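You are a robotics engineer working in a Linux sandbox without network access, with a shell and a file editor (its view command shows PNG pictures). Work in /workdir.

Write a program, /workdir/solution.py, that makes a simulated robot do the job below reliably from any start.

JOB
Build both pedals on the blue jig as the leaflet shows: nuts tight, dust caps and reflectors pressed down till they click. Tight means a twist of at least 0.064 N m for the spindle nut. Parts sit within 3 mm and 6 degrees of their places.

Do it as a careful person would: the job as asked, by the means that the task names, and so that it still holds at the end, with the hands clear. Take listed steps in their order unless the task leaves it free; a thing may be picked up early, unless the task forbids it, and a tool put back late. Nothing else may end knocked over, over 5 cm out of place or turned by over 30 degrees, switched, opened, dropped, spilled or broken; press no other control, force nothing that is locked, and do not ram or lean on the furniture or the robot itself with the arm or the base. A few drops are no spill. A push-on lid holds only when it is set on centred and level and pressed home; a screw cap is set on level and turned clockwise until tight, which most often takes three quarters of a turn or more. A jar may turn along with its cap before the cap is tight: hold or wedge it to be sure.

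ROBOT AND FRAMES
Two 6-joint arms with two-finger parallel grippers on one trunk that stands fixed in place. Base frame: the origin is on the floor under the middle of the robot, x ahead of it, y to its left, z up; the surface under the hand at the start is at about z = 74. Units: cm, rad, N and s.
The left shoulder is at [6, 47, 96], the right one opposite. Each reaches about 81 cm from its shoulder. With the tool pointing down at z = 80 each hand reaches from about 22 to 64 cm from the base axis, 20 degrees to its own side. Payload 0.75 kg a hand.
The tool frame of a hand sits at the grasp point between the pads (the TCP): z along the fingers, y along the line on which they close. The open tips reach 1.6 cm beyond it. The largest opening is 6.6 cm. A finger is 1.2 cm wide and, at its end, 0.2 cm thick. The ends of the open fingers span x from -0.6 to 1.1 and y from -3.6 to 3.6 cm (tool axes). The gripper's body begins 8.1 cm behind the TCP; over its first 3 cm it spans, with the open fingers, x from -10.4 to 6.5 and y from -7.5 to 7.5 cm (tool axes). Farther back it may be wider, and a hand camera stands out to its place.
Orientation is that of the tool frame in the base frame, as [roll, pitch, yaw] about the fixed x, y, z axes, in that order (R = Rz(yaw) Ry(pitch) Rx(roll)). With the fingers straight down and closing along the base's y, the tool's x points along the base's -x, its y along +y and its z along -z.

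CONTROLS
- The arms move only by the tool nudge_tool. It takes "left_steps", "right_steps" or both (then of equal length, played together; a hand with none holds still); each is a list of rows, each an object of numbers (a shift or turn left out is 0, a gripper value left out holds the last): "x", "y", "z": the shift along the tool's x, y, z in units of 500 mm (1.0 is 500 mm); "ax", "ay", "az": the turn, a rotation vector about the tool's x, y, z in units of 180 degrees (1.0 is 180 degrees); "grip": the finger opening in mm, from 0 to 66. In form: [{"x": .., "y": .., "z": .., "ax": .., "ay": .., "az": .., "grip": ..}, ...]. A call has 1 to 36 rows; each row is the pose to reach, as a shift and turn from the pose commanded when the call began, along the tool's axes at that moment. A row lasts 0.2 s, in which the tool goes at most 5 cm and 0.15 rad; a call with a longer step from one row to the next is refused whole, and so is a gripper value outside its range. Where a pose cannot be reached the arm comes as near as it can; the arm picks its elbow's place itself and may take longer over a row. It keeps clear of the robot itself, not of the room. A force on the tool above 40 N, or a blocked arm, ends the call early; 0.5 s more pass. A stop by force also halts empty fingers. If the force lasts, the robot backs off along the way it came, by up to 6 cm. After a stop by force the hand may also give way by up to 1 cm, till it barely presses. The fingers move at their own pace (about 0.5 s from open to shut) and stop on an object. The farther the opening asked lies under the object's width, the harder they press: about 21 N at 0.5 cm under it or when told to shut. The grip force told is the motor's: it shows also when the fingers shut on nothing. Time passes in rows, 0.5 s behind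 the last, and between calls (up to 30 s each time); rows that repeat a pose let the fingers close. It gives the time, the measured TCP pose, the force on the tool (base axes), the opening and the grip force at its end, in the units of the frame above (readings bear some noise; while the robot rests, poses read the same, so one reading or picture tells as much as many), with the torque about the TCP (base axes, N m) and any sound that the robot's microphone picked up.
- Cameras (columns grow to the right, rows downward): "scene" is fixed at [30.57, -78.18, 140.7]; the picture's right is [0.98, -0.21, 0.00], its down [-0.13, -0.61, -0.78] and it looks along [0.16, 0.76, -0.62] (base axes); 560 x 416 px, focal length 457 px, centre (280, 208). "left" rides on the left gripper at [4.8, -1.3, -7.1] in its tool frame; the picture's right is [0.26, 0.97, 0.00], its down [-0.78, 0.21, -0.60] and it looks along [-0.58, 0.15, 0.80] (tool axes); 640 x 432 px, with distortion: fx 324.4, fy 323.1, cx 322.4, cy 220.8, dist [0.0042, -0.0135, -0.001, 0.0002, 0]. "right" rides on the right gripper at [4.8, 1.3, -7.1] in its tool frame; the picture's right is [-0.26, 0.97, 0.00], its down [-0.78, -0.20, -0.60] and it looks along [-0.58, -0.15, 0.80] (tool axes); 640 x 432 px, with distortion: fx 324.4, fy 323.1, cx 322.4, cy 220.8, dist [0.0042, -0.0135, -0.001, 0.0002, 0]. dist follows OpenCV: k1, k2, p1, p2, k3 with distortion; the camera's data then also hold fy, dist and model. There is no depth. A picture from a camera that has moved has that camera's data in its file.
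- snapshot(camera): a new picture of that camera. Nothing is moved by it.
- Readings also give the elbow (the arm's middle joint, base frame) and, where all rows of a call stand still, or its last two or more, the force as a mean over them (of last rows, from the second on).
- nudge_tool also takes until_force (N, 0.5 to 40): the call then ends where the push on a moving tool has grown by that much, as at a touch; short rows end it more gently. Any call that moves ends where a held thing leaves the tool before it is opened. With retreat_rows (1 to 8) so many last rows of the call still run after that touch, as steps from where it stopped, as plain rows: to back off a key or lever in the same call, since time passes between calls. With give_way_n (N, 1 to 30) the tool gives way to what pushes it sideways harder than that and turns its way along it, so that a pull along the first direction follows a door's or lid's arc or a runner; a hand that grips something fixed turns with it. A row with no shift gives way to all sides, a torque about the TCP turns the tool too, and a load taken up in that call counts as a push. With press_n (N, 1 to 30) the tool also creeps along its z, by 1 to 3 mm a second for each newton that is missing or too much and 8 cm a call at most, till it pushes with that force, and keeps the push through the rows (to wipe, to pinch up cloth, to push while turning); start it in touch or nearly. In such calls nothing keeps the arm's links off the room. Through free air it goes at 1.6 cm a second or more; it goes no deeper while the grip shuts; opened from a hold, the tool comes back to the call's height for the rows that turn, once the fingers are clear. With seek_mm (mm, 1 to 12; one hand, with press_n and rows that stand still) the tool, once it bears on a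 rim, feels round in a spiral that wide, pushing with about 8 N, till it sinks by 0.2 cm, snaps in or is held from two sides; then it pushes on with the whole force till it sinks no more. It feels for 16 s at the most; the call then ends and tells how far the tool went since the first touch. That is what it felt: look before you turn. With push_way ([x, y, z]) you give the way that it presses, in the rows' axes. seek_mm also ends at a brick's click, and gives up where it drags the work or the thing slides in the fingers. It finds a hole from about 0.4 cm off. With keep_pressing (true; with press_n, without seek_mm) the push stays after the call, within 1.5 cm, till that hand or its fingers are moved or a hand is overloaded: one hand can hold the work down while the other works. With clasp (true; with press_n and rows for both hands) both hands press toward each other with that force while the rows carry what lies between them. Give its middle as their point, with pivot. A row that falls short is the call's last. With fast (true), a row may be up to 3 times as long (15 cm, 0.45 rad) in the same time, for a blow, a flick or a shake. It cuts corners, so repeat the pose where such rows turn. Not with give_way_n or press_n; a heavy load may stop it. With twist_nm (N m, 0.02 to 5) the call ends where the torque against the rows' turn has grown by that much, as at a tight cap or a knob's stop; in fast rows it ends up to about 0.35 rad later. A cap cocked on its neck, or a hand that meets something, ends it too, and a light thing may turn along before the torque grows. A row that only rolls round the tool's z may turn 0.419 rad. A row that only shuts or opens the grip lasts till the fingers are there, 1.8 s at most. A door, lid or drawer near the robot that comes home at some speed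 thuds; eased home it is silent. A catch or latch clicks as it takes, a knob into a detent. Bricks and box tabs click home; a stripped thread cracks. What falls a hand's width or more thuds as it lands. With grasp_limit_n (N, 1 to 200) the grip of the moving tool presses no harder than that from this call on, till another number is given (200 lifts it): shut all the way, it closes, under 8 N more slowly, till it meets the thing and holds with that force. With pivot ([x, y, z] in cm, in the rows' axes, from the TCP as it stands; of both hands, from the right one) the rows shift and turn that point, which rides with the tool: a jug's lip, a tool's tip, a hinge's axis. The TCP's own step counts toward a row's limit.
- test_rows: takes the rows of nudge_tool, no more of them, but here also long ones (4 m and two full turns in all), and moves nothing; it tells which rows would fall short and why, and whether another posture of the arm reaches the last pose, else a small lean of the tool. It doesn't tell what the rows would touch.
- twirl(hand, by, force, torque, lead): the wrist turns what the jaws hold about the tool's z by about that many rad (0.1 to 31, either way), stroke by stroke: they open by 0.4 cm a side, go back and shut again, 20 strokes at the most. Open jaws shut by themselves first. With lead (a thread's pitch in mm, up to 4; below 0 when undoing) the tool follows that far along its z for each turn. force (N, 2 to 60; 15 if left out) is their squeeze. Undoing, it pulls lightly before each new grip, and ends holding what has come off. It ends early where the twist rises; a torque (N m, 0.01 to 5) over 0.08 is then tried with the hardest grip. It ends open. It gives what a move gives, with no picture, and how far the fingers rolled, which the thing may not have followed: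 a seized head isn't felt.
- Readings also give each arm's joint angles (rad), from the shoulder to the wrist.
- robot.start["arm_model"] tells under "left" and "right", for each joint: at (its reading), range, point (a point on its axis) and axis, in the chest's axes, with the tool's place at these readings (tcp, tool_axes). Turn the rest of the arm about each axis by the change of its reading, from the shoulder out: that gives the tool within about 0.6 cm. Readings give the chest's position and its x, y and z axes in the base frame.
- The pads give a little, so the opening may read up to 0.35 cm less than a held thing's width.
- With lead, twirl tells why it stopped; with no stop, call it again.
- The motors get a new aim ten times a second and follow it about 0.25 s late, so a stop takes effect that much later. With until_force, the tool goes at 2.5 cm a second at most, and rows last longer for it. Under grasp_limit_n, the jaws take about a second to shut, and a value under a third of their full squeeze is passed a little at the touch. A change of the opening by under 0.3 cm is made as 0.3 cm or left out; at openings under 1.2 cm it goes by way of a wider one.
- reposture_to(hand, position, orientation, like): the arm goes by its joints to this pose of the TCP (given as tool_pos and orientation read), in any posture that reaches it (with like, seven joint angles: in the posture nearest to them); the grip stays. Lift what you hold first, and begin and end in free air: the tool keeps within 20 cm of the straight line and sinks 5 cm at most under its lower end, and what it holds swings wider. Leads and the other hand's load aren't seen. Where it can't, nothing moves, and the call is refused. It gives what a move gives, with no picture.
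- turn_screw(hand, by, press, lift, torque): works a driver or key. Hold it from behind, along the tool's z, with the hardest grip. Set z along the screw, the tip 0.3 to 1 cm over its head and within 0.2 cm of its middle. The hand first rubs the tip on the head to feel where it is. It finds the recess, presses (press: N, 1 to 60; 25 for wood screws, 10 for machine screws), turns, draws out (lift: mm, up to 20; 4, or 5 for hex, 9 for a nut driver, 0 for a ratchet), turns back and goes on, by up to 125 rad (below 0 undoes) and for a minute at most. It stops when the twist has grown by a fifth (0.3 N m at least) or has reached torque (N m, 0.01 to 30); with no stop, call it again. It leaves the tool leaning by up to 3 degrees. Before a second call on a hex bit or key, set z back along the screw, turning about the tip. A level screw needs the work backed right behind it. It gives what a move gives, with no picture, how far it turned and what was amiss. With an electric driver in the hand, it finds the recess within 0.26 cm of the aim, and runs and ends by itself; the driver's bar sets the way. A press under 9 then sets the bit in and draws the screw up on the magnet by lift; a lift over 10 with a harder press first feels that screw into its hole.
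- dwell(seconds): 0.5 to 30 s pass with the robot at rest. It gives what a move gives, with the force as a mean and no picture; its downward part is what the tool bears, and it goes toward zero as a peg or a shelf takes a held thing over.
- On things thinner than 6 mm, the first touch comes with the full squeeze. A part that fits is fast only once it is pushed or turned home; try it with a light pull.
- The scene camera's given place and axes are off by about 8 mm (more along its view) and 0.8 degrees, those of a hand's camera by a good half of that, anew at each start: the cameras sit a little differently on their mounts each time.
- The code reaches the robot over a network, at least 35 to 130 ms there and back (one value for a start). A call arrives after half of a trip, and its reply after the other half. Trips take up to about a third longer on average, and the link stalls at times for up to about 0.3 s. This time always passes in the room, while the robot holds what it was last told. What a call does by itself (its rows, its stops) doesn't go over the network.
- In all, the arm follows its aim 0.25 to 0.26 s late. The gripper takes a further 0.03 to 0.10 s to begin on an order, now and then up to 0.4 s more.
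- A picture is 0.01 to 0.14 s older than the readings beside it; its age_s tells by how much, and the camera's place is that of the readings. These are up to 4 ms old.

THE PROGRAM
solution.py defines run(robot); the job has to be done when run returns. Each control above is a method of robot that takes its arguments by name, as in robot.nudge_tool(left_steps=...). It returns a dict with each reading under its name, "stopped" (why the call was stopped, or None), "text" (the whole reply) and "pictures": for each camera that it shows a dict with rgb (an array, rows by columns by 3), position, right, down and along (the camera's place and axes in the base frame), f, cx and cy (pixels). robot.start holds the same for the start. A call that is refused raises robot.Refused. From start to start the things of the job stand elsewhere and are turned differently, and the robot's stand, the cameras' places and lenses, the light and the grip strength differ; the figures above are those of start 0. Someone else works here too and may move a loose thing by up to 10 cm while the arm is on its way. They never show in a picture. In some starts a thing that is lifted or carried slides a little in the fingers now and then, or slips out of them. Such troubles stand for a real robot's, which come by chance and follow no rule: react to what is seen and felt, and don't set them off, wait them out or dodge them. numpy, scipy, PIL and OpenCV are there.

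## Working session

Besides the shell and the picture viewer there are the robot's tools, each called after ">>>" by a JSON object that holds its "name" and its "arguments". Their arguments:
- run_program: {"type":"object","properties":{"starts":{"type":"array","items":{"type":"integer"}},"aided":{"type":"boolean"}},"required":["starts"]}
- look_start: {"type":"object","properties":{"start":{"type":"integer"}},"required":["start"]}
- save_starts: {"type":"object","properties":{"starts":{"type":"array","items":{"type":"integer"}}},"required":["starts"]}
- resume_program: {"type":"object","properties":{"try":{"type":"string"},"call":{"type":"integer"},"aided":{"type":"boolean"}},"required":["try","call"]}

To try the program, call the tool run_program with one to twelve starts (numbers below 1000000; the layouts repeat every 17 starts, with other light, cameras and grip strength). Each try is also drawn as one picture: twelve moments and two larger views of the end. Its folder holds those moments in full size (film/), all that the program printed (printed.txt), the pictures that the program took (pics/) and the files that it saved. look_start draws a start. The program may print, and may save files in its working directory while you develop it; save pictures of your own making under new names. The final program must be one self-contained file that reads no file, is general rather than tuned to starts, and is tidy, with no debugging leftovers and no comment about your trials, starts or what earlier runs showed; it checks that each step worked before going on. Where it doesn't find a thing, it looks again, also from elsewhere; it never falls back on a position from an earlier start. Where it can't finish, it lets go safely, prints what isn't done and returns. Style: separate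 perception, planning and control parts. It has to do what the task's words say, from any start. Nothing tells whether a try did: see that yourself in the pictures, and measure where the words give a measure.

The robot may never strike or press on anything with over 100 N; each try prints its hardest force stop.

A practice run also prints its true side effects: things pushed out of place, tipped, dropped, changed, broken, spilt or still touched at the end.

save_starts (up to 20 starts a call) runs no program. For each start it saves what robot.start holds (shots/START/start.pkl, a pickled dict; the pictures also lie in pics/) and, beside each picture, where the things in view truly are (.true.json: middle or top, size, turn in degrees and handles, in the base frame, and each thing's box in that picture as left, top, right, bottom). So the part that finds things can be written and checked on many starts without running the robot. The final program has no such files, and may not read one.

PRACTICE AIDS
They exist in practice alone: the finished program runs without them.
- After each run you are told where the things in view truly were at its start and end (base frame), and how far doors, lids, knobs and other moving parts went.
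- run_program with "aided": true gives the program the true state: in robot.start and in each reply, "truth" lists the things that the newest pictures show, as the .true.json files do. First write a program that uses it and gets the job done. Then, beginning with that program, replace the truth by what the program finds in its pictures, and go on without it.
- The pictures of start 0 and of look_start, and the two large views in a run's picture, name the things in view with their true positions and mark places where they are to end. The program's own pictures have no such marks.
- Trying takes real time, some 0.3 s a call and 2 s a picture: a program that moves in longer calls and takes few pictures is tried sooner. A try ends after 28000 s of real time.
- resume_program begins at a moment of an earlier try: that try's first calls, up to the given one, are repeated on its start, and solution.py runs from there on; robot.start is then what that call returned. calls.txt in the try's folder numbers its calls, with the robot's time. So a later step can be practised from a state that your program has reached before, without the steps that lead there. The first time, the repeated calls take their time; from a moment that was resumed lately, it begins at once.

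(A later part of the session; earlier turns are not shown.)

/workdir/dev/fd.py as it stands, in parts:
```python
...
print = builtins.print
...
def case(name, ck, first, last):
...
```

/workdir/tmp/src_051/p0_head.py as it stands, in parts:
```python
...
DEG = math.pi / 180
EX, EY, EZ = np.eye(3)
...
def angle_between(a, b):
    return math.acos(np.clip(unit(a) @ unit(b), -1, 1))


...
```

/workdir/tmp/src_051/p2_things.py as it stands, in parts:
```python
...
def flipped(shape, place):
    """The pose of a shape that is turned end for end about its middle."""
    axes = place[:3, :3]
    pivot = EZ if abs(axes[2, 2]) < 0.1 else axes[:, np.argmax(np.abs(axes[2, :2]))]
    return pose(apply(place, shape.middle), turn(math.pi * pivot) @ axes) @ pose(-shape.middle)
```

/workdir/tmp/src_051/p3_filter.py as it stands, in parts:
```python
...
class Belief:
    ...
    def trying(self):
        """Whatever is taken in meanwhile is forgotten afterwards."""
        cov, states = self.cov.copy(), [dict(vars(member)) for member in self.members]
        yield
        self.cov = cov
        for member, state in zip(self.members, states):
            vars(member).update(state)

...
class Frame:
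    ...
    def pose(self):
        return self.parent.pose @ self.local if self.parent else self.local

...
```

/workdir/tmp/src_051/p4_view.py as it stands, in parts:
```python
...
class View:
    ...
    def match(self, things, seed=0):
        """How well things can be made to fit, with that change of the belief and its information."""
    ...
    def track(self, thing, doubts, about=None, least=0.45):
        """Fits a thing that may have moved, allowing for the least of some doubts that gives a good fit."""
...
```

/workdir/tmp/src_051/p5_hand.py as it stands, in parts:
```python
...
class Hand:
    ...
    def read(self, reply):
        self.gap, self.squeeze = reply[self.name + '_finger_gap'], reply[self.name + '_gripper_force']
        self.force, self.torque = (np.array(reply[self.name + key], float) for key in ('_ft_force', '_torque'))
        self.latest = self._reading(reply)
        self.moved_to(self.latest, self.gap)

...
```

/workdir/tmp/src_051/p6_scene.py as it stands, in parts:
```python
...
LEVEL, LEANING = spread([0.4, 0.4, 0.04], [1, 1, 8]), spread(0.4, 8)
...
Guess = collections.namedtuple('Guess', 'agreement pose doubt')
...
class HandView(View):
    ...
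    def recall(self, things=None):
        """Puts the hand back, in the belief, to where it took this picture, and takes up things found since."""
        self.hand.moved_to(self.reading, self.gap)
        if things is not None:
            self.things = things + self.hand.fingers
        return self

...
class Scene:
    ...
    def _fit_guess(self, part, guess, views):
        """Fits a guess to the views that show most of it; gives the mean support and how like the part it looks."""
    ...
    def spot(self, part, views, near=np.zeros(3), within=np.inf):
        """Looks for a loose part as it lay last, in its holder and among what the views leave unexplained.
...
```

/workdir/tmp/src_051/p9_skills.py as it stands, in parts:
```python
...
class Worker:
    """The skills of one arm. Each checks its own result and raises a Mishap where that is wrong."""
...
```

View /workdir/tmp/a.png

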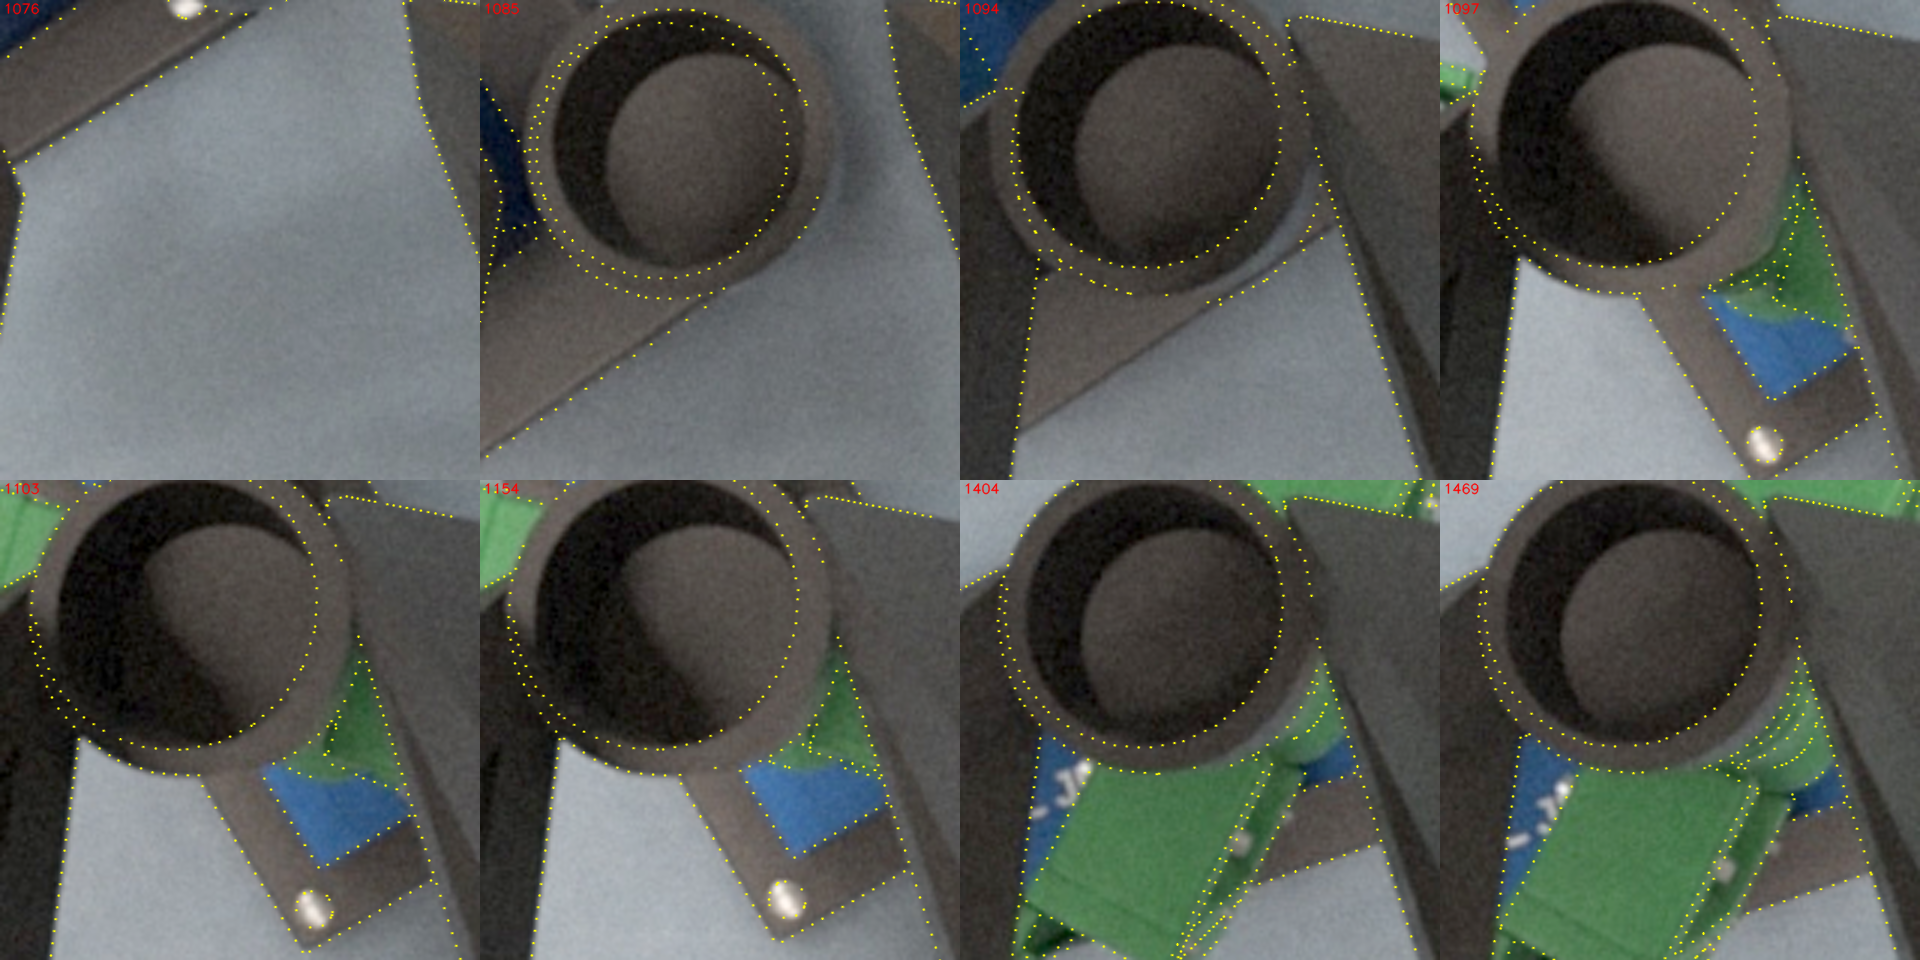

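```bash
cd /workdir; cat src/p4_view.py
```

```text
# ======================================================================================
# Perception: fitting the models to a picture
# ======================================================================================

class Outline:
    """Points along the edges that a thing should show, with the colour step expected across each."""

    def __init__(self, thing, points, normals, steps, creases):
        self.thing, self.points, self.normals, self.steps, self.creases = thing, points, normals, steps, creases
        self.targets = self.strengths = self.residuals = np.zeros(len(points))

    def support(self):
        """The share of the outline that the picture bears out."""
        weights = np.where(self.creases, 0.3, 1.0)
        found = np.minimum(2 * self.strengths, 1) * (np.abs(self.residuals) < 1.5)
        return float(weights @ found / (weights.sum() + 3))


class View:
    """One picture, the frame of the camera that took it and the things that may show in it."""

    def __init__(self, picture, camera, things):
        self.rgb, self.camera, self.things, self.belief = picture['rgb'], camera, things, camera.belief
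        self.focal = np.array([picture['f'], picture.get('fy', picture['f'])])
        self.centre = np.array([picture['cx'], picture['cy']])
        self.dist = np.array(picture.get('dist', np.zeros(5)), float)
        self.size = np.array(self.rgb.shape[1::-1])
        self.features = colour_features(self.rgb)
        self.count = 0

    def _distort(self, flat):
        k1, k2, p1, p2, k3 = self.dist
        x, y = flat[..., 0], flat[..., 1]
        r2 = np.minimum(x * x + y * y, 2.5)
        tangent = np.stack([2 * p1 * x * y + p2 * (r2 + 2 * x * x), p1 * (r2 + 2 * y * y) + 2 * p2 * x * y], -1)
        return flat * (1 + r2 * (k1 + r2 * (k2 + r2 * k3)))[..., None] + tangent

    def project(self, local):
        """Pixels of points given in the camera's frame."""
        return self._distort(local[..., :2] / np.maximum(local[..., 2:], 0.5)) * self.focal + self.centre

    def rays(self, pixels):
        """Unit rays in the camera's frame through pixels."""
        seen = flat = (pixels - self.centre) / self.focal
        for _ in range(2):
            flat = flat + seen - self._distort(flat)
        return unit(np.concatenate([flat, np.ones_like(flat[..., :1])], -1))

    def pixels(self, points):
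        """Pixels of points given in the base frame."""
        return self.project(apply(inverse(self.camera.pose), points))

    def inside(self, pixels, margin=3):
        return np.all((pixels > margin) & (pixels < self.size - 1 - margin), axis=-1)

    def on_level(self, pixels, height):
        """Where the rays through pixels meet a level plane."""
        camera = self.camera.pose
        rays = self.rays(np.asarray(pixels, float)) @ camera[:3, :3].T
        return camera[:3, 3] + rays * ((height - camera[2, 3]) / np.minimum(rays[..., 2:], -1e-3))

    def cast(self, pixels, delta, without=None):
        """Depth, thing (-1 for none), solid, face and colour that the models show at pixels."""
        rays, camera = self.rays(pixels), self.camera.placed(delta)[0]
        depth, hits = np.full(len(rays), np.inf), np.full((4, len(rays)), -1)
        hits[3] = COLOUR_ID['table']
        for k, thing in enumerate(self.things):
            eye = inverse(thing.placed(delta)[0]) @ camera
            reach, solid, face = thing.shape.cast(eye[:3, 3], rays @ eye[:3, :3].T)
            nearer = (reach < depth) & (thing is not without)
            depth[nearer] = reach[nearer]
            hits[:, nearer] = np.stack([np.full(len(rays), k), solid, face, thing.shape.colours[solid]])[:, nearer]
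        return (depth, *hits)

    def silhouette(self, solids, place, mask=None):
        """A mask of the pixels that solids cover at a pose."""
        mask = np.zeros(self.rgb.shape[:2], np.uint8) if mask is None else mask
        local = inverse(self.camera.pose) @ place
        for points in solids:
            seen = apply(local, points)
            if seen[:, 2].max() > 1:
                corners = np.round(16 * self.project(seen).clip(-4000, 4000)).astype(np.int32)
                cv2.fillConvexPoly(mask, cv2.convexHull(corners), 1, shift=4)
        return mask

    def _edge_points(self, thing, camera, delta, spacing):
        """Evenly spaced points on a thing's edges within the picture, with their solids and normals."""
        shape, local = thing.shape, inverse(camera) @ thing.placed(delta)[0]
        edges = shape.visible_edges(inverse(local)[:3, 3])
        ends = shape.points[shape.ends[edges]]
        lengths = np.linalg.norm(np.diff(self.project(apply(local, ends)), axis=1)[:, 0], axis=1).clip(1e-6, 900)
        total = np.concatenate([[0], np.cumsum(lengths)])
        marks = np.arange(spacing / 2, total[-1], spacing)
        edge = np.searchsorted(total, marks) - 1
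        share = ((marks - total[edge]) / lengths[edge])[:, None]
        points = ends[edge, 0] * (1 - share) + ends[edge, 1] * share
        seen = apply(local, points)
        pixels = self.project(seen)
        tangents = unit(self.project(apply(local, points + 0.01 * unit(ends[edge, 1] - ends[edge, 0]))) - pixels)
        keep = self.inside(pixels) & (seen[:, 2] > 2)
        return [a[keep] for a in (points, pixels, tangents[:, ::-1] * [1, -1], np.linalg.norm(seen, axis=1),
                                  shape.owners[edges[edge]])]

    def outlines(self, things, delta, spacing=3.0):
        """The outlines of things as the camera should see them, without their hidden stretches."""
        camera = self.camera.placed(delta)[0]
        parts = [self._edge_points(thing, camera, delta, spacing) for thing in things]
        points, pixels, normals, depths, solids = map(np.concatenate, zip(*parts))
        owners = np.repeat([self.things.index(thing) for thing in things], [len(part[0]) for part in parts])
        probes = pixels + np.array([-0.5, 0.5, -1.6, 1.6])[:, None, None] * normals
        reach, thing, solid, face, colour = (a.reshape(4, -1) for a in self.cast(probes.reshape(-1, 2), delta))
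        own = ((thing == owners) & (solid == solids) & (np.abs(reach - depths) < 0.03 * depths))[:2]
        covered = (reach[:2] < depths - 0.03 * depths).any(0)
        crease = colour[2] == colour[3]
        broken = (np.abs(np.minimum(reach[0], 999) - np.minimum(reach[1], 999)) > 0.3) | (own.all(0) & (face[0] != face[1]))
        usable = own.any(0) & ~covered & (colour[:2] == colour[2:]).all(0)
        usable &= ~crease | (broken & np.isin(colour[2], CREASED))
        outward, steps = np.where(own[0], 1.0, -1.0)[:, None], NOMINAL[colour[3]] - NOMINAL[colour[2]]
        crease |= np.isin(colour[2:], GLINTING).any(0) | (np.linalg.norm(steps, axis=1) < 0.15)
        steps = np.where(crease[:, None], [0.2, 0, 0], steps * outward)
        chosen = [(one, usable & (owners == self.things.index(one))) for one in things]
        return [Outline(one, points[k], (normals * outward)[k], steps[k], crease[k]) for one, k in chosen if k.sum() >= 5]

    @functools.lru_cache(maxsize=5)
    def _slopes(self, scale):
        """Colour steps to the right and downward, blurred to a scale."""
        blurred = cv2.GaussianBlur(self.features, (0, 0), scale) * (2.5 * math.hypot(scale, 1.2) / 8)
        return cv2.Sobel(blurred, -1, 1, 0), cv2.Sobel(blurred, -1, 0, 1)

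    def _response(self, outline, pixels, scale):
        """How well the colour steps at pixels (points by trials by 2) match those of the outline.
        Where the hue changes as it should, shade may make either side the brighter one."""
        where = np.ascontiguousarray(pixels, np.float32)
        right, down = (cv2.remap(s, where, None, cv2.INTER_LINEAR) for s in self._slopes(scale))
        normals, size = outline.normals[:, None, None].astype(np.float32), np.linalg.norm(outline.steps, axis=1)[:, None]
        across = right * normals[..., 0] + down * normals[..., 1]
        along = np.einsum('ijk,ik->ij', across, (outline.steps / size).astype(np.float32))
        hue = np.linalg.norm(outline.steps[:, 1:], axis=1, keepdims=True) + 1e-6
        tint = np.einsum('ijk,ik->ij', across[..., 1:], (outline.steps[:, 1:] / hue).astype(np.float32))
        shaded = np.hypot(tint, across[..., 0]) * np.clip(tint / (0.3 * hue), 0, 1) * (hue > 0.2)
        along = np.where(outline.creases[:, None], np.linalg.norm(across, axis=2), np.maximum(along, shaded))
        purity = along ** 2 / (np.sum(right ** 2 + down ** 2, axis=2) + 4e-4)
        return along, np.minimum(along / (0.6 * size), 1) * purity

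    def _motion(self, outline, delta):
        """The outline's pixels, their change with a twist of the thing, and that twist per row."""
        (camera, carried), (place, jacobian) = self.camera.placed(delta), outline.thing.placed(delta)
        points = apply(place, outline.points)
        x, y, z = (local := apply(inverse(camera), points)).T
        slope = np.array([[1 / z, 0 * z, -x / z ** 2], [0 * z, 1 / z, -y / z ** 2]]).transpose(2, 0, 1)
        slope = slope * self.focal[:, None] @ camera[:3, :3].T
        return self.project(local), np.concatenate([slope, np.cross(points[:, None], slope)], 2), jacobian - carried

    def _match(self, outline, delta, reach):
        """Looks along each normal for the nearest edge of the right colours."""
        pixels = self._motion(outline, delta)[0]
        offsets = np.arange(-reach - 1, reach + 1.1, 0.5)
        along, score = self._response(outline, pixels[:, None] + offsets[:, None] * outline.normals[:, None], 0.8)
        peaks = (along[:, 2:-2] >= along[:, 1:-3]) & (along[:, 2:-2] > along[:, 3:-1])
        best = np.argmax(score[:, 2:-2] * peaks * np.exp(-(offsets[2:-2] / reach) ** 2), axis=1) + 2
        rows = np.arange(len(best))
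        before, peak, after = (along[rows, best + k] for k in (-2, 0, 2))
        fine = np.clip((before - after) / np.minimum(2 * (before - 2 * peak + after), -1e-6), -0.5, 0.5)
        outline.targets = np.sum(pixels * outline.normals, axis=1) + offsets[best] + fine
        outline.strengths = score[rows, best] * peaks[rows, best - 2]

    def _step(self, outlines, delta, tolerance):
        """One robust Gauss-Newton step; each outline may be a little wider or larger than its model."""
        information, pull = np.zeros_like(self.belief.cov), np.zeros_like(delta)
        for outline in outlines:
            pixels, motion, twist = self._motion(outline, delta)
            outline.residuals = outline.targets - np.sum(pixels * outline.normals, axis=1)
            weights = outline.strengths * np.where(outline.creases, 0.4, 1) / (1 + (outline.residuals / tolerance) ** 2) ** 2
            weights = weights / (0.6 ** 2 * (1 + weights.sum() / 40))
            growth = np.sum((pixels - pixels.mean(0)) * outline.normals, axis=1) * 0.025 / outline.thing.shape.radius
            rows = np.column_stack([np.einsum('ij,ijk->ik', outline.normals, motion), outline.residuals,
                                    np.full(len(weights), 0.4), growth])
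            sums = rows.T @ (rows * weights[:, None])
            sums = sums[:7, :7] - sums[:7, 7:] @ np.linalg.solve(sums[7:, 7:] + np.eye(2), sums[7:, :7])
            information += twist.T @ sums[:6, :6] @ twist
            pull += twist.T @ sums[:6, 6]
        cov = self.belief.cov
        return np.linalg.solve(np.eye(len(delta)) + cov @ information, cov @ (pull + information @ delta)), information

    def _search(self, outlines, rng):
        """Tries many poses that the belief allows, from coarse to fine, and returns the best."""
        zero = self.belief.zero()
        values, vectors = np.linalg.eigh(self.belief.cov)
        root = vectors * np.sqrt(np.maximum(values, 0))
        every = max(1, sum(len(o.points) for o in outlines) // 200)
        few = [Outline(o.thing, *(a[::every] for a in (o.points, o.normals, o.steps, o.creases))) for o in outlines]
        starts, motions = zip(*[(p, m @ (t @ root)) for p, m, t in (self._motion(o, zero) for o in few)])
        stacked = np.concatenate(motions).reshape(-1, len(zero))
        _, sizes, modes = np.linalg.svd(stacked / math.sqrt(len(stacked) / 2), full_matrices=False)
        modes, sizes = modes[:7], sizes[:7]
        best, width = np.zeros((1, len(sizes))), 1.4 * sizes[0]
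        while width > 1.5:
            scale = float(2 ** np.clip(round(math.log2(width / 4)), 0, 3))
            trials = best[rng.integers(len(best), size=700)]
            trials[1:] += rng.normal(size=(699, len(sizes))) * np.minimum(width / np.maximum(sizes, 1e-6), 1.2)
            score = -0.003 * np.sum(trials ** 2, axis=1) * sum(len(o.points) for o in few)
            for outline, start, motion in zip(few, starts, motions):
                pixels = start[:, None] + (motion @ modes.T @ trials.T).transpose(0, 2, 1)
                score += np.where(outline.creases, 0.3, 1) @ self._response(outline, pixels, scale)[1]
            best, width = trials[np.argsort(-score)[:8]], width / 2.2
        return root @ modes.T @ best[0]

    def match(self, things, seed=0):
        """How well things can be made to fit, with that change of the belief and its information."""
        delta, information = self.belief.zero(), np.zeros_like(self.belief.cov)
        outlines = self.outlines(things, delta) if things else []
        if outlines:
            delta = self._search(outlines, np.random.default_rng(seed))
            for passes in (((7, 4.0), (5, 2.5)), ((4, 1.8), (3, 1.3), (2, 1.0))):
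                outlines = self.outlines(things, delta)
                for reach, tolerance in passes:
                    for outline in outlines:
                        self._match(outline, delta, reach)
                    for _ in range(2):
                        delta, information = self._step(outlines, delta, tolerance)
        counts = [len(outline.points) for outline in outlines]
        self.count = sum(counts)
        return np.dot(counts, [outline.support() for outline in outlines]) / max(self.count, 1), delta, information

    def fit(self, things, least=0.45):
        """Fits things together and, if the picture bears them out, takes the fit into the belief."""
        support, delta, information = self.match(things)
        if support >= least:
            self.belief.commit(delta, information)
        return support

    def track(self, thing, doubts, about=None, least=0.45):
        """Fits a thing that may have moved, allowing for the least of some doubts that gives a good fit."""
        before, best = self.belief.cov, (-np.inf,)
        for k, doubt in enumerate(doubts):
            self.belief.cov = before.copy()
            thing.loosen(doubt, about)
            support, delta, information = self.match([thing])
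            if support - 0.05 * k > best[0]:
                best = support - 0.05 * k, support, delta, information, self.belief.cov
            if support > 0.72:
                break
        _, support, delta, information, cov = best
        self.belief.cov = cov if support >= least else before
        if support >= least:
            self.belief.commit(delta, information)
        return support

    def _inner_pixels(self, thing, place):
        pixels = np.argwhere(cv2.erode(self.silhouette(thing.shape.solids, place), np.ones((3, 3), np.uint8)))
        return pixels[::len(pixels) // 600 + 1]

    def likeness(self, thing, delta):
        """How well the light and shade within a thing agree with its model, lit from above."""
        place = self.camera.pose @ inverse(self.camera.placed(delta)[0]) @ thing.placed(delta)[0]
        pixels = self._inner_pixels(thing, place)
        _, owner, solid, face, colour = self.cast(pixels[:, ::-1].astype(float), delta)
        own = owner == self.things.index(thing)
        if own.sum() < 20:
            return 0.0
        upward = np.array([thing.shape.planes[s][f, :3] for s, f in zip(solid[own], face[own])]) @ place[2, :3]
        errors = self.features[(*pixels[own].T, 0)] - NOMINAL[colour[own], 0] - 0.17 * upward
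        return math.exp(-np.mean(np.abs(errors - np.median(errors))) / 0.07)

    def presence(self, thing):
        """The share of a thing's pixels whose colour is more like its own than like that of what lies behind it.
        It is about a half where the colours don't tell."""
        pixels, weights = self._inner_pixels(thing, thing.pose), np.array([0.2, 1, 1])
        front, behind = (self.cast(pixels[:, ::-1].astype(float), self.belief.zero(), without)[4] for without in (None, thing))
        seen, telling = self.features[(*pixels.T,)], np.square(NOMINAL[front] - NOMINAL[behind]) @ weights > 0.2 ** 2
        nearer = np.square(seen - NOMINAL[front]) @ weights < np.square(seen - NOMINAL[behind]) @ weights
        return (np.sum(nearer & telling) + 8) / (np.sum(telling) + 16)
```

```bash
cd /workdir; sed -n 78,122p src/p2_things.py; sed -n 1,70p src/p1_shape.py
```

```text
def spindle_shape():
    """The spindle, foot down. Its shoulder is round, with a flat toward each end of x."""
    arcs = [(*rz(angle)[:2, 0] * end * SHOULDER_RADIUS, z)
            for angle in np.linspace(HALF_FLAT, math.pi - HALF_FLAT, 9) for end in (1, -1) for z in (1.2, 2.05)]
    return Shape([cylinder(0.69, (0, 1.2), 'shiny'), (np.array(arcs), 'nut'), cylinder(1.05, (2.05, 2.35), 'shiny'),
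                  cylinder(0.59, (2.35, 3.3), 'shiny'), cylinder((0.59, 0.36), (3.3, 10), 'shiny'),
                  cylinder(0.36, (10, 11.4), 'shiny'), cylinder(0.36, (11.4, SPINDLE_LENGTH), 'steel')])


SHAPES = {
    'spindle': spindle_shape(),
    'seal': ring_shape(0.3, 0.6, (1.08, 'black')),
    'inner bearing': ring_shape(0.5, 0.6, (1.07, 'steel'), (0.93, 'blue'), (0.73, 'steel')),
    'outer bearing': ring_shape(0.5, 0.39, (0.81, 'steel'), (0.67, 'red'), (0.52, 'steel')),
    'washer': ring_shape(0.2, 0.4, (WASHER_RADIUS, 'brass')),
    'nut': ring_shape(0.6, 0.43, (0.74, 'nut'), sides=6),
    'cap': Shape([cylinder(1.29, (0, 1.62), 'black'), cylinder((1.29, 1.09), (1.62, CAP_HEIGHT), 'black'),
                  cylinder(1.03, (-0.003, 1.8), 'hollow')], outlined=2, bore='blind'),
    'reflector': Shape([box(0.21, 0.64, (0, 5.6), 'orange'), box(0.22, 0.66, (5.6, REFLECTOR_LENGTH), 'black')]),
    'body': body_shape()}

# The least turn about z, in degrees, after which a part looks the same; the others are round.
PERIODS = {'spindle': 180, 'nut': 60, 'reflector': 180, 'body': 180}

# How a part rests steadily on a level top, and how else it may land there.
UPRIGHT, INVERTED, LYING, LYING_TURNED = np.eye(3), ry(math.pi), ry(90 * DEG), ry(90 * DEG) @ rz(90 * DEG)
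RESTS = {kind: [UPRIGHT] for kind in SHAPES} | {'spindle': [ry(93.7 * DEG), UPRIGHT], 'reflector': [LYING],
                                                'cap': [UPRIGHT, INVERTED, LYING]}
LANDINGS = {kind: [LYING] for kind in SHAPES} | {'spindle': [], 'reflector': [LYING_TURNED, UPRIGHT], 'cap': [],
                                                 'body': [ry(1 * DEG) @ LYING_TURNED, LYING, INVERTED]}


def resting(shape, axes, spot):
    """The pose in which a shape with some axes has its middle over a spot and touches the spot's level."""
    middle = axes @ shape.middle
    return pose(spot - [middle[0], middle[1], (shape.points @ axes[2]).min()], axes)


def flipped(shape, place):
    """The pose of a shape that is turned end for end about its middle."""
    axes = place[:3, :3]
    pivot = EZ if abs(axes[2, 2]) < 0.1 else axes[:, np.argmax(np.abs(axes[2, :2]))]
    return pose(apply(place, shape.middle), turn(math.pi * pivot) @ axes) @ pose(-shape.middle)

# ======================================================================================
# Perception: solid models
# ======================================================================================

COLOURS = dict(
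    table=(135, 148, 158), wood=(205, 160, 105), jig=(35, 85, 150), socket=(10, 30, 70),
    plate=(62, 56, 55), screw=(205, 198, 190), green=(40, 115, 55), bore=(18, 58, 28),
    orange=(215, 120, 25), black=(42, 40, 40), finger=(44, 40, 38), steel=(165, 158, 150),
    white=(212, 200, 182), blue=(55, 80, 150), red=(190, 55, 50), brass=(185, 140, 30),
    nut=(112, 107, 104), hollow=(4, 4, 4), shiny=(170, 165, 160))
COLOUR_ID = {name: k for k, name in enumerate(COLOURS)}
CREASED = [COLOUR_ID['green'], COLOUR_ID['jig'], COLOUR_ID['black']]
GLINTING = [COLOUR_ID['shiny'], COLOUR_ID['brass']]


def colour_features(rgb):
    """Log brightness and two log colour ratios: their steps hardly depend on the light."""
    mix = np.array([[0.2, 0.2, 0.2], [0.71, -0.71, 0], [0.41, 0.41, -0.82]], np.float32)
    return np.log(np.asarray(rgb, np.float32) + 35) @ mix.T


NOMINAL = colour_features(list(COLOURS.values()))


def box(x, y, z, colour):
    """A solid from its three ranges; a single number stands for a range about zero."""
    ranges = [r if np.ndim(r) else (-r, r) for r in (x, y, z)]
    return np.array(list(itertools.product(*ranges)), float), colour


def cylinder(radius, z, colour, at=(0, 0), sides=24):
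    """An upright cylinder, or with two radii a cone."""
    angles = (np.arange(sides) + 0.5) * 2 * math.pi / sides
    rims = [np.column_stack([at[0] + r * np.cos(angles), at[1] + r * np.sin(angles), np.full(sides, h)])
            for r, h in zip(np.broadcast_to(radius, 2), z)]
    return np.vstack(rims), colour


class Shape:
    """A rigid thing made of coloured convex solids. Only the first `outlined` of them give edges.
    With a bore, 'through' or 'blind', the last solid is a hole along z."""

    def __init__(self, solids, outlined=None, bore=None):
        self.bore = bore
        self.solids = [points for points, _ in solids]
        self.points = np.vstack([points for points, _ in solids])
        self.colours = np.array([COLOUR_ID[colour] for _, colour in solids])
        self.centres = np.array([(p.min(0) + p.max(0)) / 2 for p, _ in solids])
        self.radii = np.array([np.linalg.norm(p - c, axis=1).max() for (p, _), c in zip(solids, self.centres)])
        self.planes, ends, sides, owners, first = [], [], [], [], 0
        for k, (points, _) in enumerate(solids):
            hull = ConvexHull(points)
            self.planes.append(np.unique(hull.equations.round(6), axis=0))
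            for f, corner in np.ndindex(hull.neighbors.shape):
                g = hull.neighbors[f, corner]
                normals = hull.equations[[f, g], :3]
                if f < g and normals[0] @ normals[1] < 0.9999 and (outlined is None or k < outlined):
                    ends.append(first + np.delete(hull.simplices[f], corner))
                    sides.append(normals)
                    owners.append(k - bool(bore and k == len(solids) - 1))
            first += len(points)
        self.ends = np.array(ends, int).reshape(-1, 2)
        self.sides = np.array(sides).reshape(-1, 2, 3)
        self.owners = np.array(owners, int)
        self.sharp = np.sum(self.sides[:, 0] * self.sides[:, 1], axis=1) < 0.7
        self.middle = (self.points.min(0) + self.points.max(0)) / 2
        self.radius = np.linalg.norm(self.points - self.middle, axis=1).max()

    def visible_edges(self, eye):
        """The outlines and sharp edges that face the eye."""
```

```bash
cd /workdir; sed -n '/class Belief/,/^class Frame/p' src/p3_filter.py | head -60; cat > tmp/t5.py <<'EOF'
exec(open('/workdir/dev/fd.py').read())
def merits(sc, part, view):
    def merit(place):
        with sc.belief.trying():
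            return sc._fit_guess(part, Guess(0, place, LEANING), [view])
    place = part.pose; part.state = 'lost'
    return merit(place), merit(flipped(part.shape, place))
for name in sys.argv[1:]:
    L = open(f'/workdir/runs/{name}/log.txt').read().split('\n'); cks = sorted(int(os.path.basename(f)[:-4]) for f in glob.glob(f'/workdir/runs/{name}/ck/*.pkl'))
    for i, l in enumerate(L):
        m = re.match(r'#(\d+) spot True (cap|body|spindle|reflector) free \[(.*?)\] tilt (\d+) yaw (-?\d+)', l)
        if not m or 'PICK' not in L[i + 2]: continue
        n0 = int(m[1]); tr = [int(x.split()[0][1:]) for x in L[i:i + 25] if f'  track {m[2]}' in x and ' free ' in x][:3]
        if len(tr) < 3: continue
        try: job, views = case(name, max(k for k in cks if k <= n0), n0, tr[-1])
        except Exception as e: print(name, n0, 'ERR', e); continue
        sc = job.scene; at_ = np.array(m[3].split(), float)
        part = min((p for p in sc.parts if p.name == m[2] and p.state != 'built'), key=lambda p: np.linalg.norm(p.centre - at_))
        part.state = 'free'
        if not sc.spot(part, views[:1], at_, 18): print(name, n0, 'not found'); continue
        out = []
        for v in views[1:]:
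            part.state = 'free'; v.recall(sc.things).track(part, Worker.SHIFTS, pose(part.centre), 0.4)
            a, b = merits(sc, part, v); out.append('%.2f/%.2f vs %.2f/%.2f (%+.2f)' % (*a, *b, (a - b) @ [1, .6]))
        print(name[-3:], n0, m[2], 'tilt', m[4], '%.0f' % (angle_between(part.axis, EZ) / DEG), ' | '.join(out), flush=True)
EOF
(OMP_NUM_THREADS=1 python tmp/t5.py 051_start176 050_start159 051_start168 051_start169 051_start170 051_start171 > tmp/o1.txt 2>&1 & OMP_NUM_THREADS=1 python tmp/t5.py 051_start172 051_start173 051_start174 051_start175 051_start177 051_start166 > tmp/o2.txt 2>&1; wait); cat tmp/o1.txt tmp/o2.txt
```

```text
class Belief:
    """The joint covariance of all uncertain poses and errors; each member owns some of its rows."""

    def __init__(self):
        self.cov = np.zeros((0, 0))
        self.members = []

    def add(self, member, sigmas):
        first = len(self.cov)
        self.cov = np.pad(self.cov, (0, len(sigmas)))
        rows = slice(first, len(self.cov))
        self.cov[rows, rows] = np.diag(np.square(sigmas))
        self.members.append(member)
        return rows

    def zero(self):
        return np.zeros(len(self.cov))

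    @contextlib.contextmanager
    def trying(self):
        """Whatever is taken in meanwhile is forgotten afterwards."""
        cov, states = self.cov.copy(), [dict(vars(member)) for member in self.members]
        yield
        self.cov = cov
        for member, state in zip(self.members, states):
            vars(member).update(state)

    def commit(self, delta, information):
        for member in self.members:
            member.correct(delta[member.rows])
        cov = np.linalg.solve(np.eye(len(delta)) + self.cov @ information, self.cov)
        self.cov = (cov + cov.T) / 2

    def observe(self, rows, errors, sigmas):
        """Takes in measurements: rows times the change of the belief should be errors."""
        rows = np.atleast_2d(rows) / np.reshape(sigmas, (-1, 1))
        gain = np.linalg.solve(rows @ self.cov @ rows.T + np.eye(len(rows)), np.atleast_1d(errors) / sigmas)
        self.commit(self.cov @ rows.T @ gain, rows.T @ rows)


def spread(shift, angle):
    """Six standard deviations from a shift and a turn in degrees, each one number or three."""
    return np.concatenate([np.broadcast_to(shift, 3), np.broadcast_to(angle, 3) * DEG])


class Frame:
176 286 body tilt 0 0 0.86/0.21 vs 0.68/0.18 (+0.19) | 0.82/0.23 vs 0.66/0.18 (+0.19) | 0.83/0.22 vs 0.62/0.22 (+0.22)
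176 325 body tilt 0 0 0.70/0.33 vs 0.52/0.20 (+0.26) | 0.67/0.24 vs 0.45/0.24 (+0.22) | 0.61/0.28 vs 0.52/0.24 (+0.11)
176 1030 cap tilt 0 1 0.92/0.52 vs 0.89/0.15 (+0.25) | 0.91/0.57 vs 0.94/0.16 (+0.21) | 0.92/0.43 vs 0.90/0.12 (+0.21)
176 1076 cap tilt 23 25 0.44/0.10 vs 0.52/0.11 (-0.07) | 0.49/0.14 vs 0.49/0.13 (+0.01) | 0.55/0.17 vs 0.72/0.10 (-0.14)
159 301 body tilt 0 0 0.85/0.23 vs 0.57/0.17 (+0.32) | 0.80/0.24 vs 0.63/0.18 (+0.21) | 0.74/0.22 vs 0.55/0.18 (+0.21)
159 340 body tilt 0 1 0.83/0.37 vs 0.44/0.25 (+0.46) | 0.70/0.28 vs 0.35/0.19 (+0.40) | 0.62/0.27 vs 0.45/0.22 (+0.21)
159 1369 cap tilt 0 1 0.92/0.65 vs 0.91/0.14 (+0.32) | 0.90/0.57 vs 0.79/0.16 (+0.35) | 0.92/0.44 vs 0.96/0.10 (+0.17)
159 1423 cap tilt 155 26 0.68/0.30 vs 0.69/0.55 (-0.16) | 0.68/0.32 vs 0.73/0.49 (-0.15) | 0.69/0.35 vs 0.69/0.41 (-0.04)
159 1452 cap tilt 90 2 0.68/0.39 vs 0.43/0.06 (+0.45) | 0.46/0.26 vs 0.38/0.12 (+0.16) | 0.27/0.43 vs 0.33/0.26 (+0.05)
168 279 body tilt 91 91 0.75/0.33 vs 0.51/0.25 (+0.29) | 0.71/0.33 vs 0.55/0.29 (+0.18) | 0.64/0.24 vs 0.43/0.14 (+0.28)
168 297 body tilt 91 91 0.75/0.28 vs 0.50/0.21 (+0.29) | 0.72/0.28 vs 0.48/0.20 (+0.29) | 0.64/0.24 vs 0.46/0.16 (+0.22)
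168 379 body tilt 1 125 0.33/0.14 vs 0.36/0.13 (-0.04) | 0.24/0.25 vs 0.28/0.25 (-0.04) | 0.31/0.20 vs 0.28/0.28 (-0.02)
168 416 body tilt 0 0 0.90/0.31 vs 0.80/0.27 (+0.12) | 0.85/0.29 vs 0.78/0.26 (+0.08) | 0.80/0.25 vs 0.67/0.22 (+0.15)
168 1178 cap tilt 1 1 0.86/0.68 vs 0.96/0.22 (+0.18) | 0.96/0.50 vs 0.96/0.17 (+0.20) | 0.95/0.33 vs 0.78/0.11 (+0.30)
168 1225 cap tilt 1 1 0.90/0.57 vs 0.88/0.14 (+0.28) | 0.85/0.54 vs 0.88/0.15 (+0.21) | 0.97/0.47 vs 0.96/0.13 (+0.22)
169 290 body tilt 1 0 0.75/0.26 vs 0.63/0.18 (+0.17) | 0.72/0.23 vs 0.61/0.17 (+0.14) | 0.67/0.23 vs 0.55/0.20 (+0.14)
169 345 body tilt 1 0 0.77/0.28 vs 0.53/0.20 (+0.30) | 0.71/0.24 vs 0.50/0.20 (+0.23) | 0.70/0.26 vs 0.48/0.21 (+0.25)
169 1141 cap tilt 180 180 0.93/0.58 vs 0.75/0.22 (+0.39) | 0.76/0.36 vs 0.70/0.27 (+0.12) | 0.83/0.47 vs 0.59/0.20 (+0.41)
169 1168 cap tilt 90 2 0.59/0.45 vs 0.44/0.08 (+0.38) | 0.63/0.36 vs 0.35/0.09 (+0.44) | 0.56/0.26 vs 0.45/0.08 (+0.22)
169 1221 cap tilt 0 1 0.95/0.63 vs 0.89/0.14 (+0.36) | 0.94/0.52 vs 0.90/0.12 (+0.28) | 0.92/0.38 vs 0.97/0.12 (+0.11)
170 338 body tilt 0 0 0.74/0.26 vs 0.48/0.15 (+0.32) | 0.67/0.21 vs 0.49/0.15 (+0.21) | 0.48/0.23 vs 0.43/0.16 (+0.10)
170 378 body tilt 0 0 0.82/0.38 vs 0.42/0.22 (+0.49) | 0.74/0.35 vs 0.42/0.23 (+0.40) | 0.68/0.30 vs 0.41/0.18 (+0.34)
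170 1146 cap tilt 1 2 0.94/0.39 vs 0.92/0.09 (+0.20) | 0.95/0.40 vs 0.96/0.10 (+0.17) | 0.91/0.37 vs 0.86/0.10 (+0.21)
170 1197 cap tilt 1 1 0.96/0.43 vs 0.90/0.10 (+0.26) | 0.94/0.42 vs 0.94/0.10 (+0.19) | 0.97/0.38 vs 0.97/0.08 (+0.18)
171 31 cap tilt 0 0 0.94/0.71 vs 0.89/0.12 (+0.40) | 0.94/0.62 vs 0.90/0.11 (+0.35) | 0.92/0.42 vs 0.88/0.10 (+0.24)
171 299 body tilt 0 0 0.78/0.20 vs 0.62/0.15 (+0.19) | 0.75/0.16 vs 0.60/0.13 (+0.17) | 0.64/0.15 vs 0.50/0.13 (+0.14)
171 351 body tilt 0 1 0.83/0.22 vs 0.50/0.11 (+0.40) | 0.74/0.23 vs 0.51/0.12 (+0.30) | 0.73/0.21 vs 0.47/0.10 (+0.32)
171 1137 cap tilt 1 1 0.91/0.59 vs 0.90/0.13 (+0.29) | 0.92/0.56 vs 0.91/0.14 (+0.26) | 0.95/0.48 vs 0.92/0.11 (+0.24)
171 1185 cap tilt 90 90 0.92/0.52 vs 0.87/0.11 (+0.29) | 0.91/0.48 vs 0.85/0.11 (+0.28) | 0.67/0.43 vs 0.87/0.12 (-0.02)
172 30 cap tilt 0 0 0.93/0.62 vs 0.85/0.07 (+0.41) | 0.95/0.60 vs 0.71/0.13 (+0.52) | 0.97/0.39 vs 0.69/0.14 (+0.42)
172 366 body tilt 0 0 0.80/0.36 vs 0.52/0.22 (+0.37) | 0.69/0.33 vs 0.50/0.23 (+0.25) | 0.60/0.33 vs 0.24/0.19 (+0.45)
172 416 body tilt 0 0 0.80/0.19 vs 0.61/0.16 (+0.21) | 0.75/0.17 vs 0.48/0.13 (+0.29) | 0.71/0.17 vs 0.54/0.15 (+0.17)
172 1135 cap tilt 1 2 0.87/0.38 vs 0.89/0.07 (+0.17) | 0.93/0.38 vs 0.96/0.10 (+0.14) | 0.95/0.35 vs 0.94/0.08 (+0.17)
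172 1186 cap tilt 0 1 0.90/0.56 vs 0.91/0.14 (+0.24) | 0.90/0.53 vs 0.96/0.18 (+0.15) | 0.97/0.43 vs 0.97/0.12 (+0.19)
173 357 body tilt 0 0 0.79/0.32 vs 0.60/0.31 (+0.20) | 0.66/0.34 vs 0.53/0.30 (+0.15) | 0.58/0.36 vs 0.41/0.27 (+0.22)
173 444 body tilt 0 0 0.81/0.35 vs 0.52/0.22 (+0.37) | 0.76/0.33 vs 0.50/0.23 (+0.33) | 0.67/0.31 vs 0.40/0.25 (+0.30)
173 1243 cap tilt 0 1 0.96/0.40 vs 0.90/0.08 (+0.25) | 0.93/0.43 vs 0.90/0.09 (+0.23) | 0.95/0.41 vs 0.97/0.09 (+0.17)
173 1299 cap tilt 1 1 0.89/0.69 vs 0.90/0.17 (+0.31) | 0.88/0.61 vs 0.92/0.19 (+0.21) | 0.93/0.50 vs 0.97/0.15 (+0.17)
174 306 body tilt 0 1 0.69/0.29 vs 0.69/0.24 (+0.03) | 0.69/0.34 vs 0.59/0.25 (+0.16) | 0.78/0.32 vs 0.58/0.25 (+0.25)
174 345 body tilt 0 0 0.74/0.31 vs 0.54/0.19 (+0.27) | 0.67/0.23 vs 0.51/0.19 (+0.19) | 0.61/0.21 vs 0.47/0.18 (+0.16)
174 1187 cap tilt 0 1 0.94/0.39 vs 0.81/0.12 (+0.28) | 0.91/0.39 vs 0.96/0.09 (+0.14) | 0.90/0.37 vs 0.86/0.08 (+0.22)
174 1241 cap tilt 0 1 0.95/0.49 vs 0.90/0.10 (+0.28) | 0.91/0.45 vs 0.91/0.09 (+0.22) | 0.90/0.44 vs 0.89/0.10 (+0.20)
175 88 spindle tilt 15 47 0.30/0.61 vs 0.18/0.46 (+0.22) | 0.12/0.40 vs 0.26/0.44 (-0.17) | 0.21/0.36 vs 0.26/0.42 (-0.08)
175 107 spindle tilt 0 1 0.82/0.49 vs 0.41/0.17 (+0.60) | 0.78/0.42 vs 0.41/0.08 (+0.57) | 0.78/0.40 vs 0.45/0.20 (+0.46)
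175 395 body tilt 0 1 0.75/0.31 vs 0.44/0.22 (+0.36) | 0.73/0.25 vs 0.43/0.20 (+0.33) | 0.63/0.21 vs 0.41/0.19 (+0.23)
175 436 body tilt 92 92 0.75/0.22 vs 0.54/0.20 (+0.22) | 0.70/0.23 vs 0.56/0.23 (+0.14) | 0.64/0.23 vs 0.43/0.22 (+0.22)
175 469 body tilt 92 92 0.73/0.23 vs 0.50/0.19 (+0.25) | 0.68/0.25 vs 0.43/0.21 (+0.27) | 0.61/0.25 vs 0.40/0.17 (+0.25)
175 1214 cap tilt 1 1 0.91/0.56 vs 0.91/0.14 (+0.26) | 0.88/0.53 vs 0.96/0.19 (+0.12) | 0.91/0.49 vs 0.92/0.17 (+0.19)
175 1258 cap tilt 179 179 0.89/0.38 vs 0.84/0.13 (+0.19) | 0.90/0.38 vs 0.84/0.20 (+0.16) | 0.75/0.31 vs 0.83/0.27 (-0.06)
175 1285 cap tilt 90 179 0.48/0.28 vs 0.72/0.26 (-0.23) | 0.51/0.36 vs 0.55/0.38 (-0.05) | 0.31/0.26 vs 0.35/0.39 (-0.12)
177 31 cap tilt 0 1 0.92/0.62 vs 0.58/0.16 (+0.62) | 0.91/0.58 vs 0.91/0.14 (+0.27) | 0.90/0.53 vs 0.94/0.15 (+0.18)
177 306 body tilt 1 1 0.84/0.42 vs 0.50/0.29 (+0.42) | 0.82/0.41 vs 0.47/0.31 (+0.41) | 0.70/0.38 vs 0.48/0.29 (+0.28)
177 341 body tilt 91 92 0.86/0.30 vs 0.57/0.27 (+0.30) | 0.78/0.27 vs 0.58/0.26 (+0.21) | 0.72/0.26 vs 0.48/0.23 (+0.26)
177 368 body tilt 92 92 0.75/0.27 vs 0.59/0.23 (+0.18) | 0.68/0.26 vs 0.57/0.24 (+0.12) | 0.59/0.22 vs 0.57/0.19 (+0.04)
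177 408 body tilt 0 1 0.80/0.31 vs 0.48/0.18 (+0.40) | 0.68/0.31 vs 0.48/0.20 (+0.27) | 0.59/0.29 vs 0.42/0.22 (+0.21)
177 1225 cap tilt 1 1 0.92/0.41 vs 0.91/0.09 (+0.21) | 0.96/0.42 vs 0.95/0.12 (+0.18) | 0.92/0.38 vs 0.89/0.10 (+0.19)
177 1264 cap tilt 1 1 0.96/0.46 vs 0.92/0.10 (+0.25) | 0.94/0.46 vs 0.90/0.10 (+0.25) | 0.96/0.43 vs 0.97/0.10 (+0.19)
166 291 body tilt 0 0 0.75/0.39 vs 0.58/0.18 (+0.30) | 0.68/0.30 vs 0.48/0.16 (+0.29) | 0.70/0.25 vs 0.40/0.17 (+0.35)
166 330 body tilt 0 1 0.78/0.45 vs 0.59/0.37 (+0.24) | 0.69/0.45 vs 0.56/0.39 (+0.18) | 0.63/0.51 vs 0.51/0.39 (+0.19)
166 980 cap tilt 180 179 0.85/0.42 vs 0.69/0.22 (+0.28) | 0.92/0.41 vs 0.81/0.29 (+0.19) | 0.80/0.42 vs 0.64/0.33 (+0.21)
166 1005 cap tilt 88 19 0.67/0.31 vs 0.64/0.07 (+0.18) | 0.56/0.29 vs 0.61/0.07 (+0.09) | 0.43/0.15 vs 0.41/0.07 (+0.06)
166 1044 cap tilt 1 1 0.93/0.43 vs 0.91/0.10 (+0.22) | 0.90/0.44 vs 0.95/0.13 (+0.14) | 0.97/0.42 vs 0.97/0.10 (+0.20)
```

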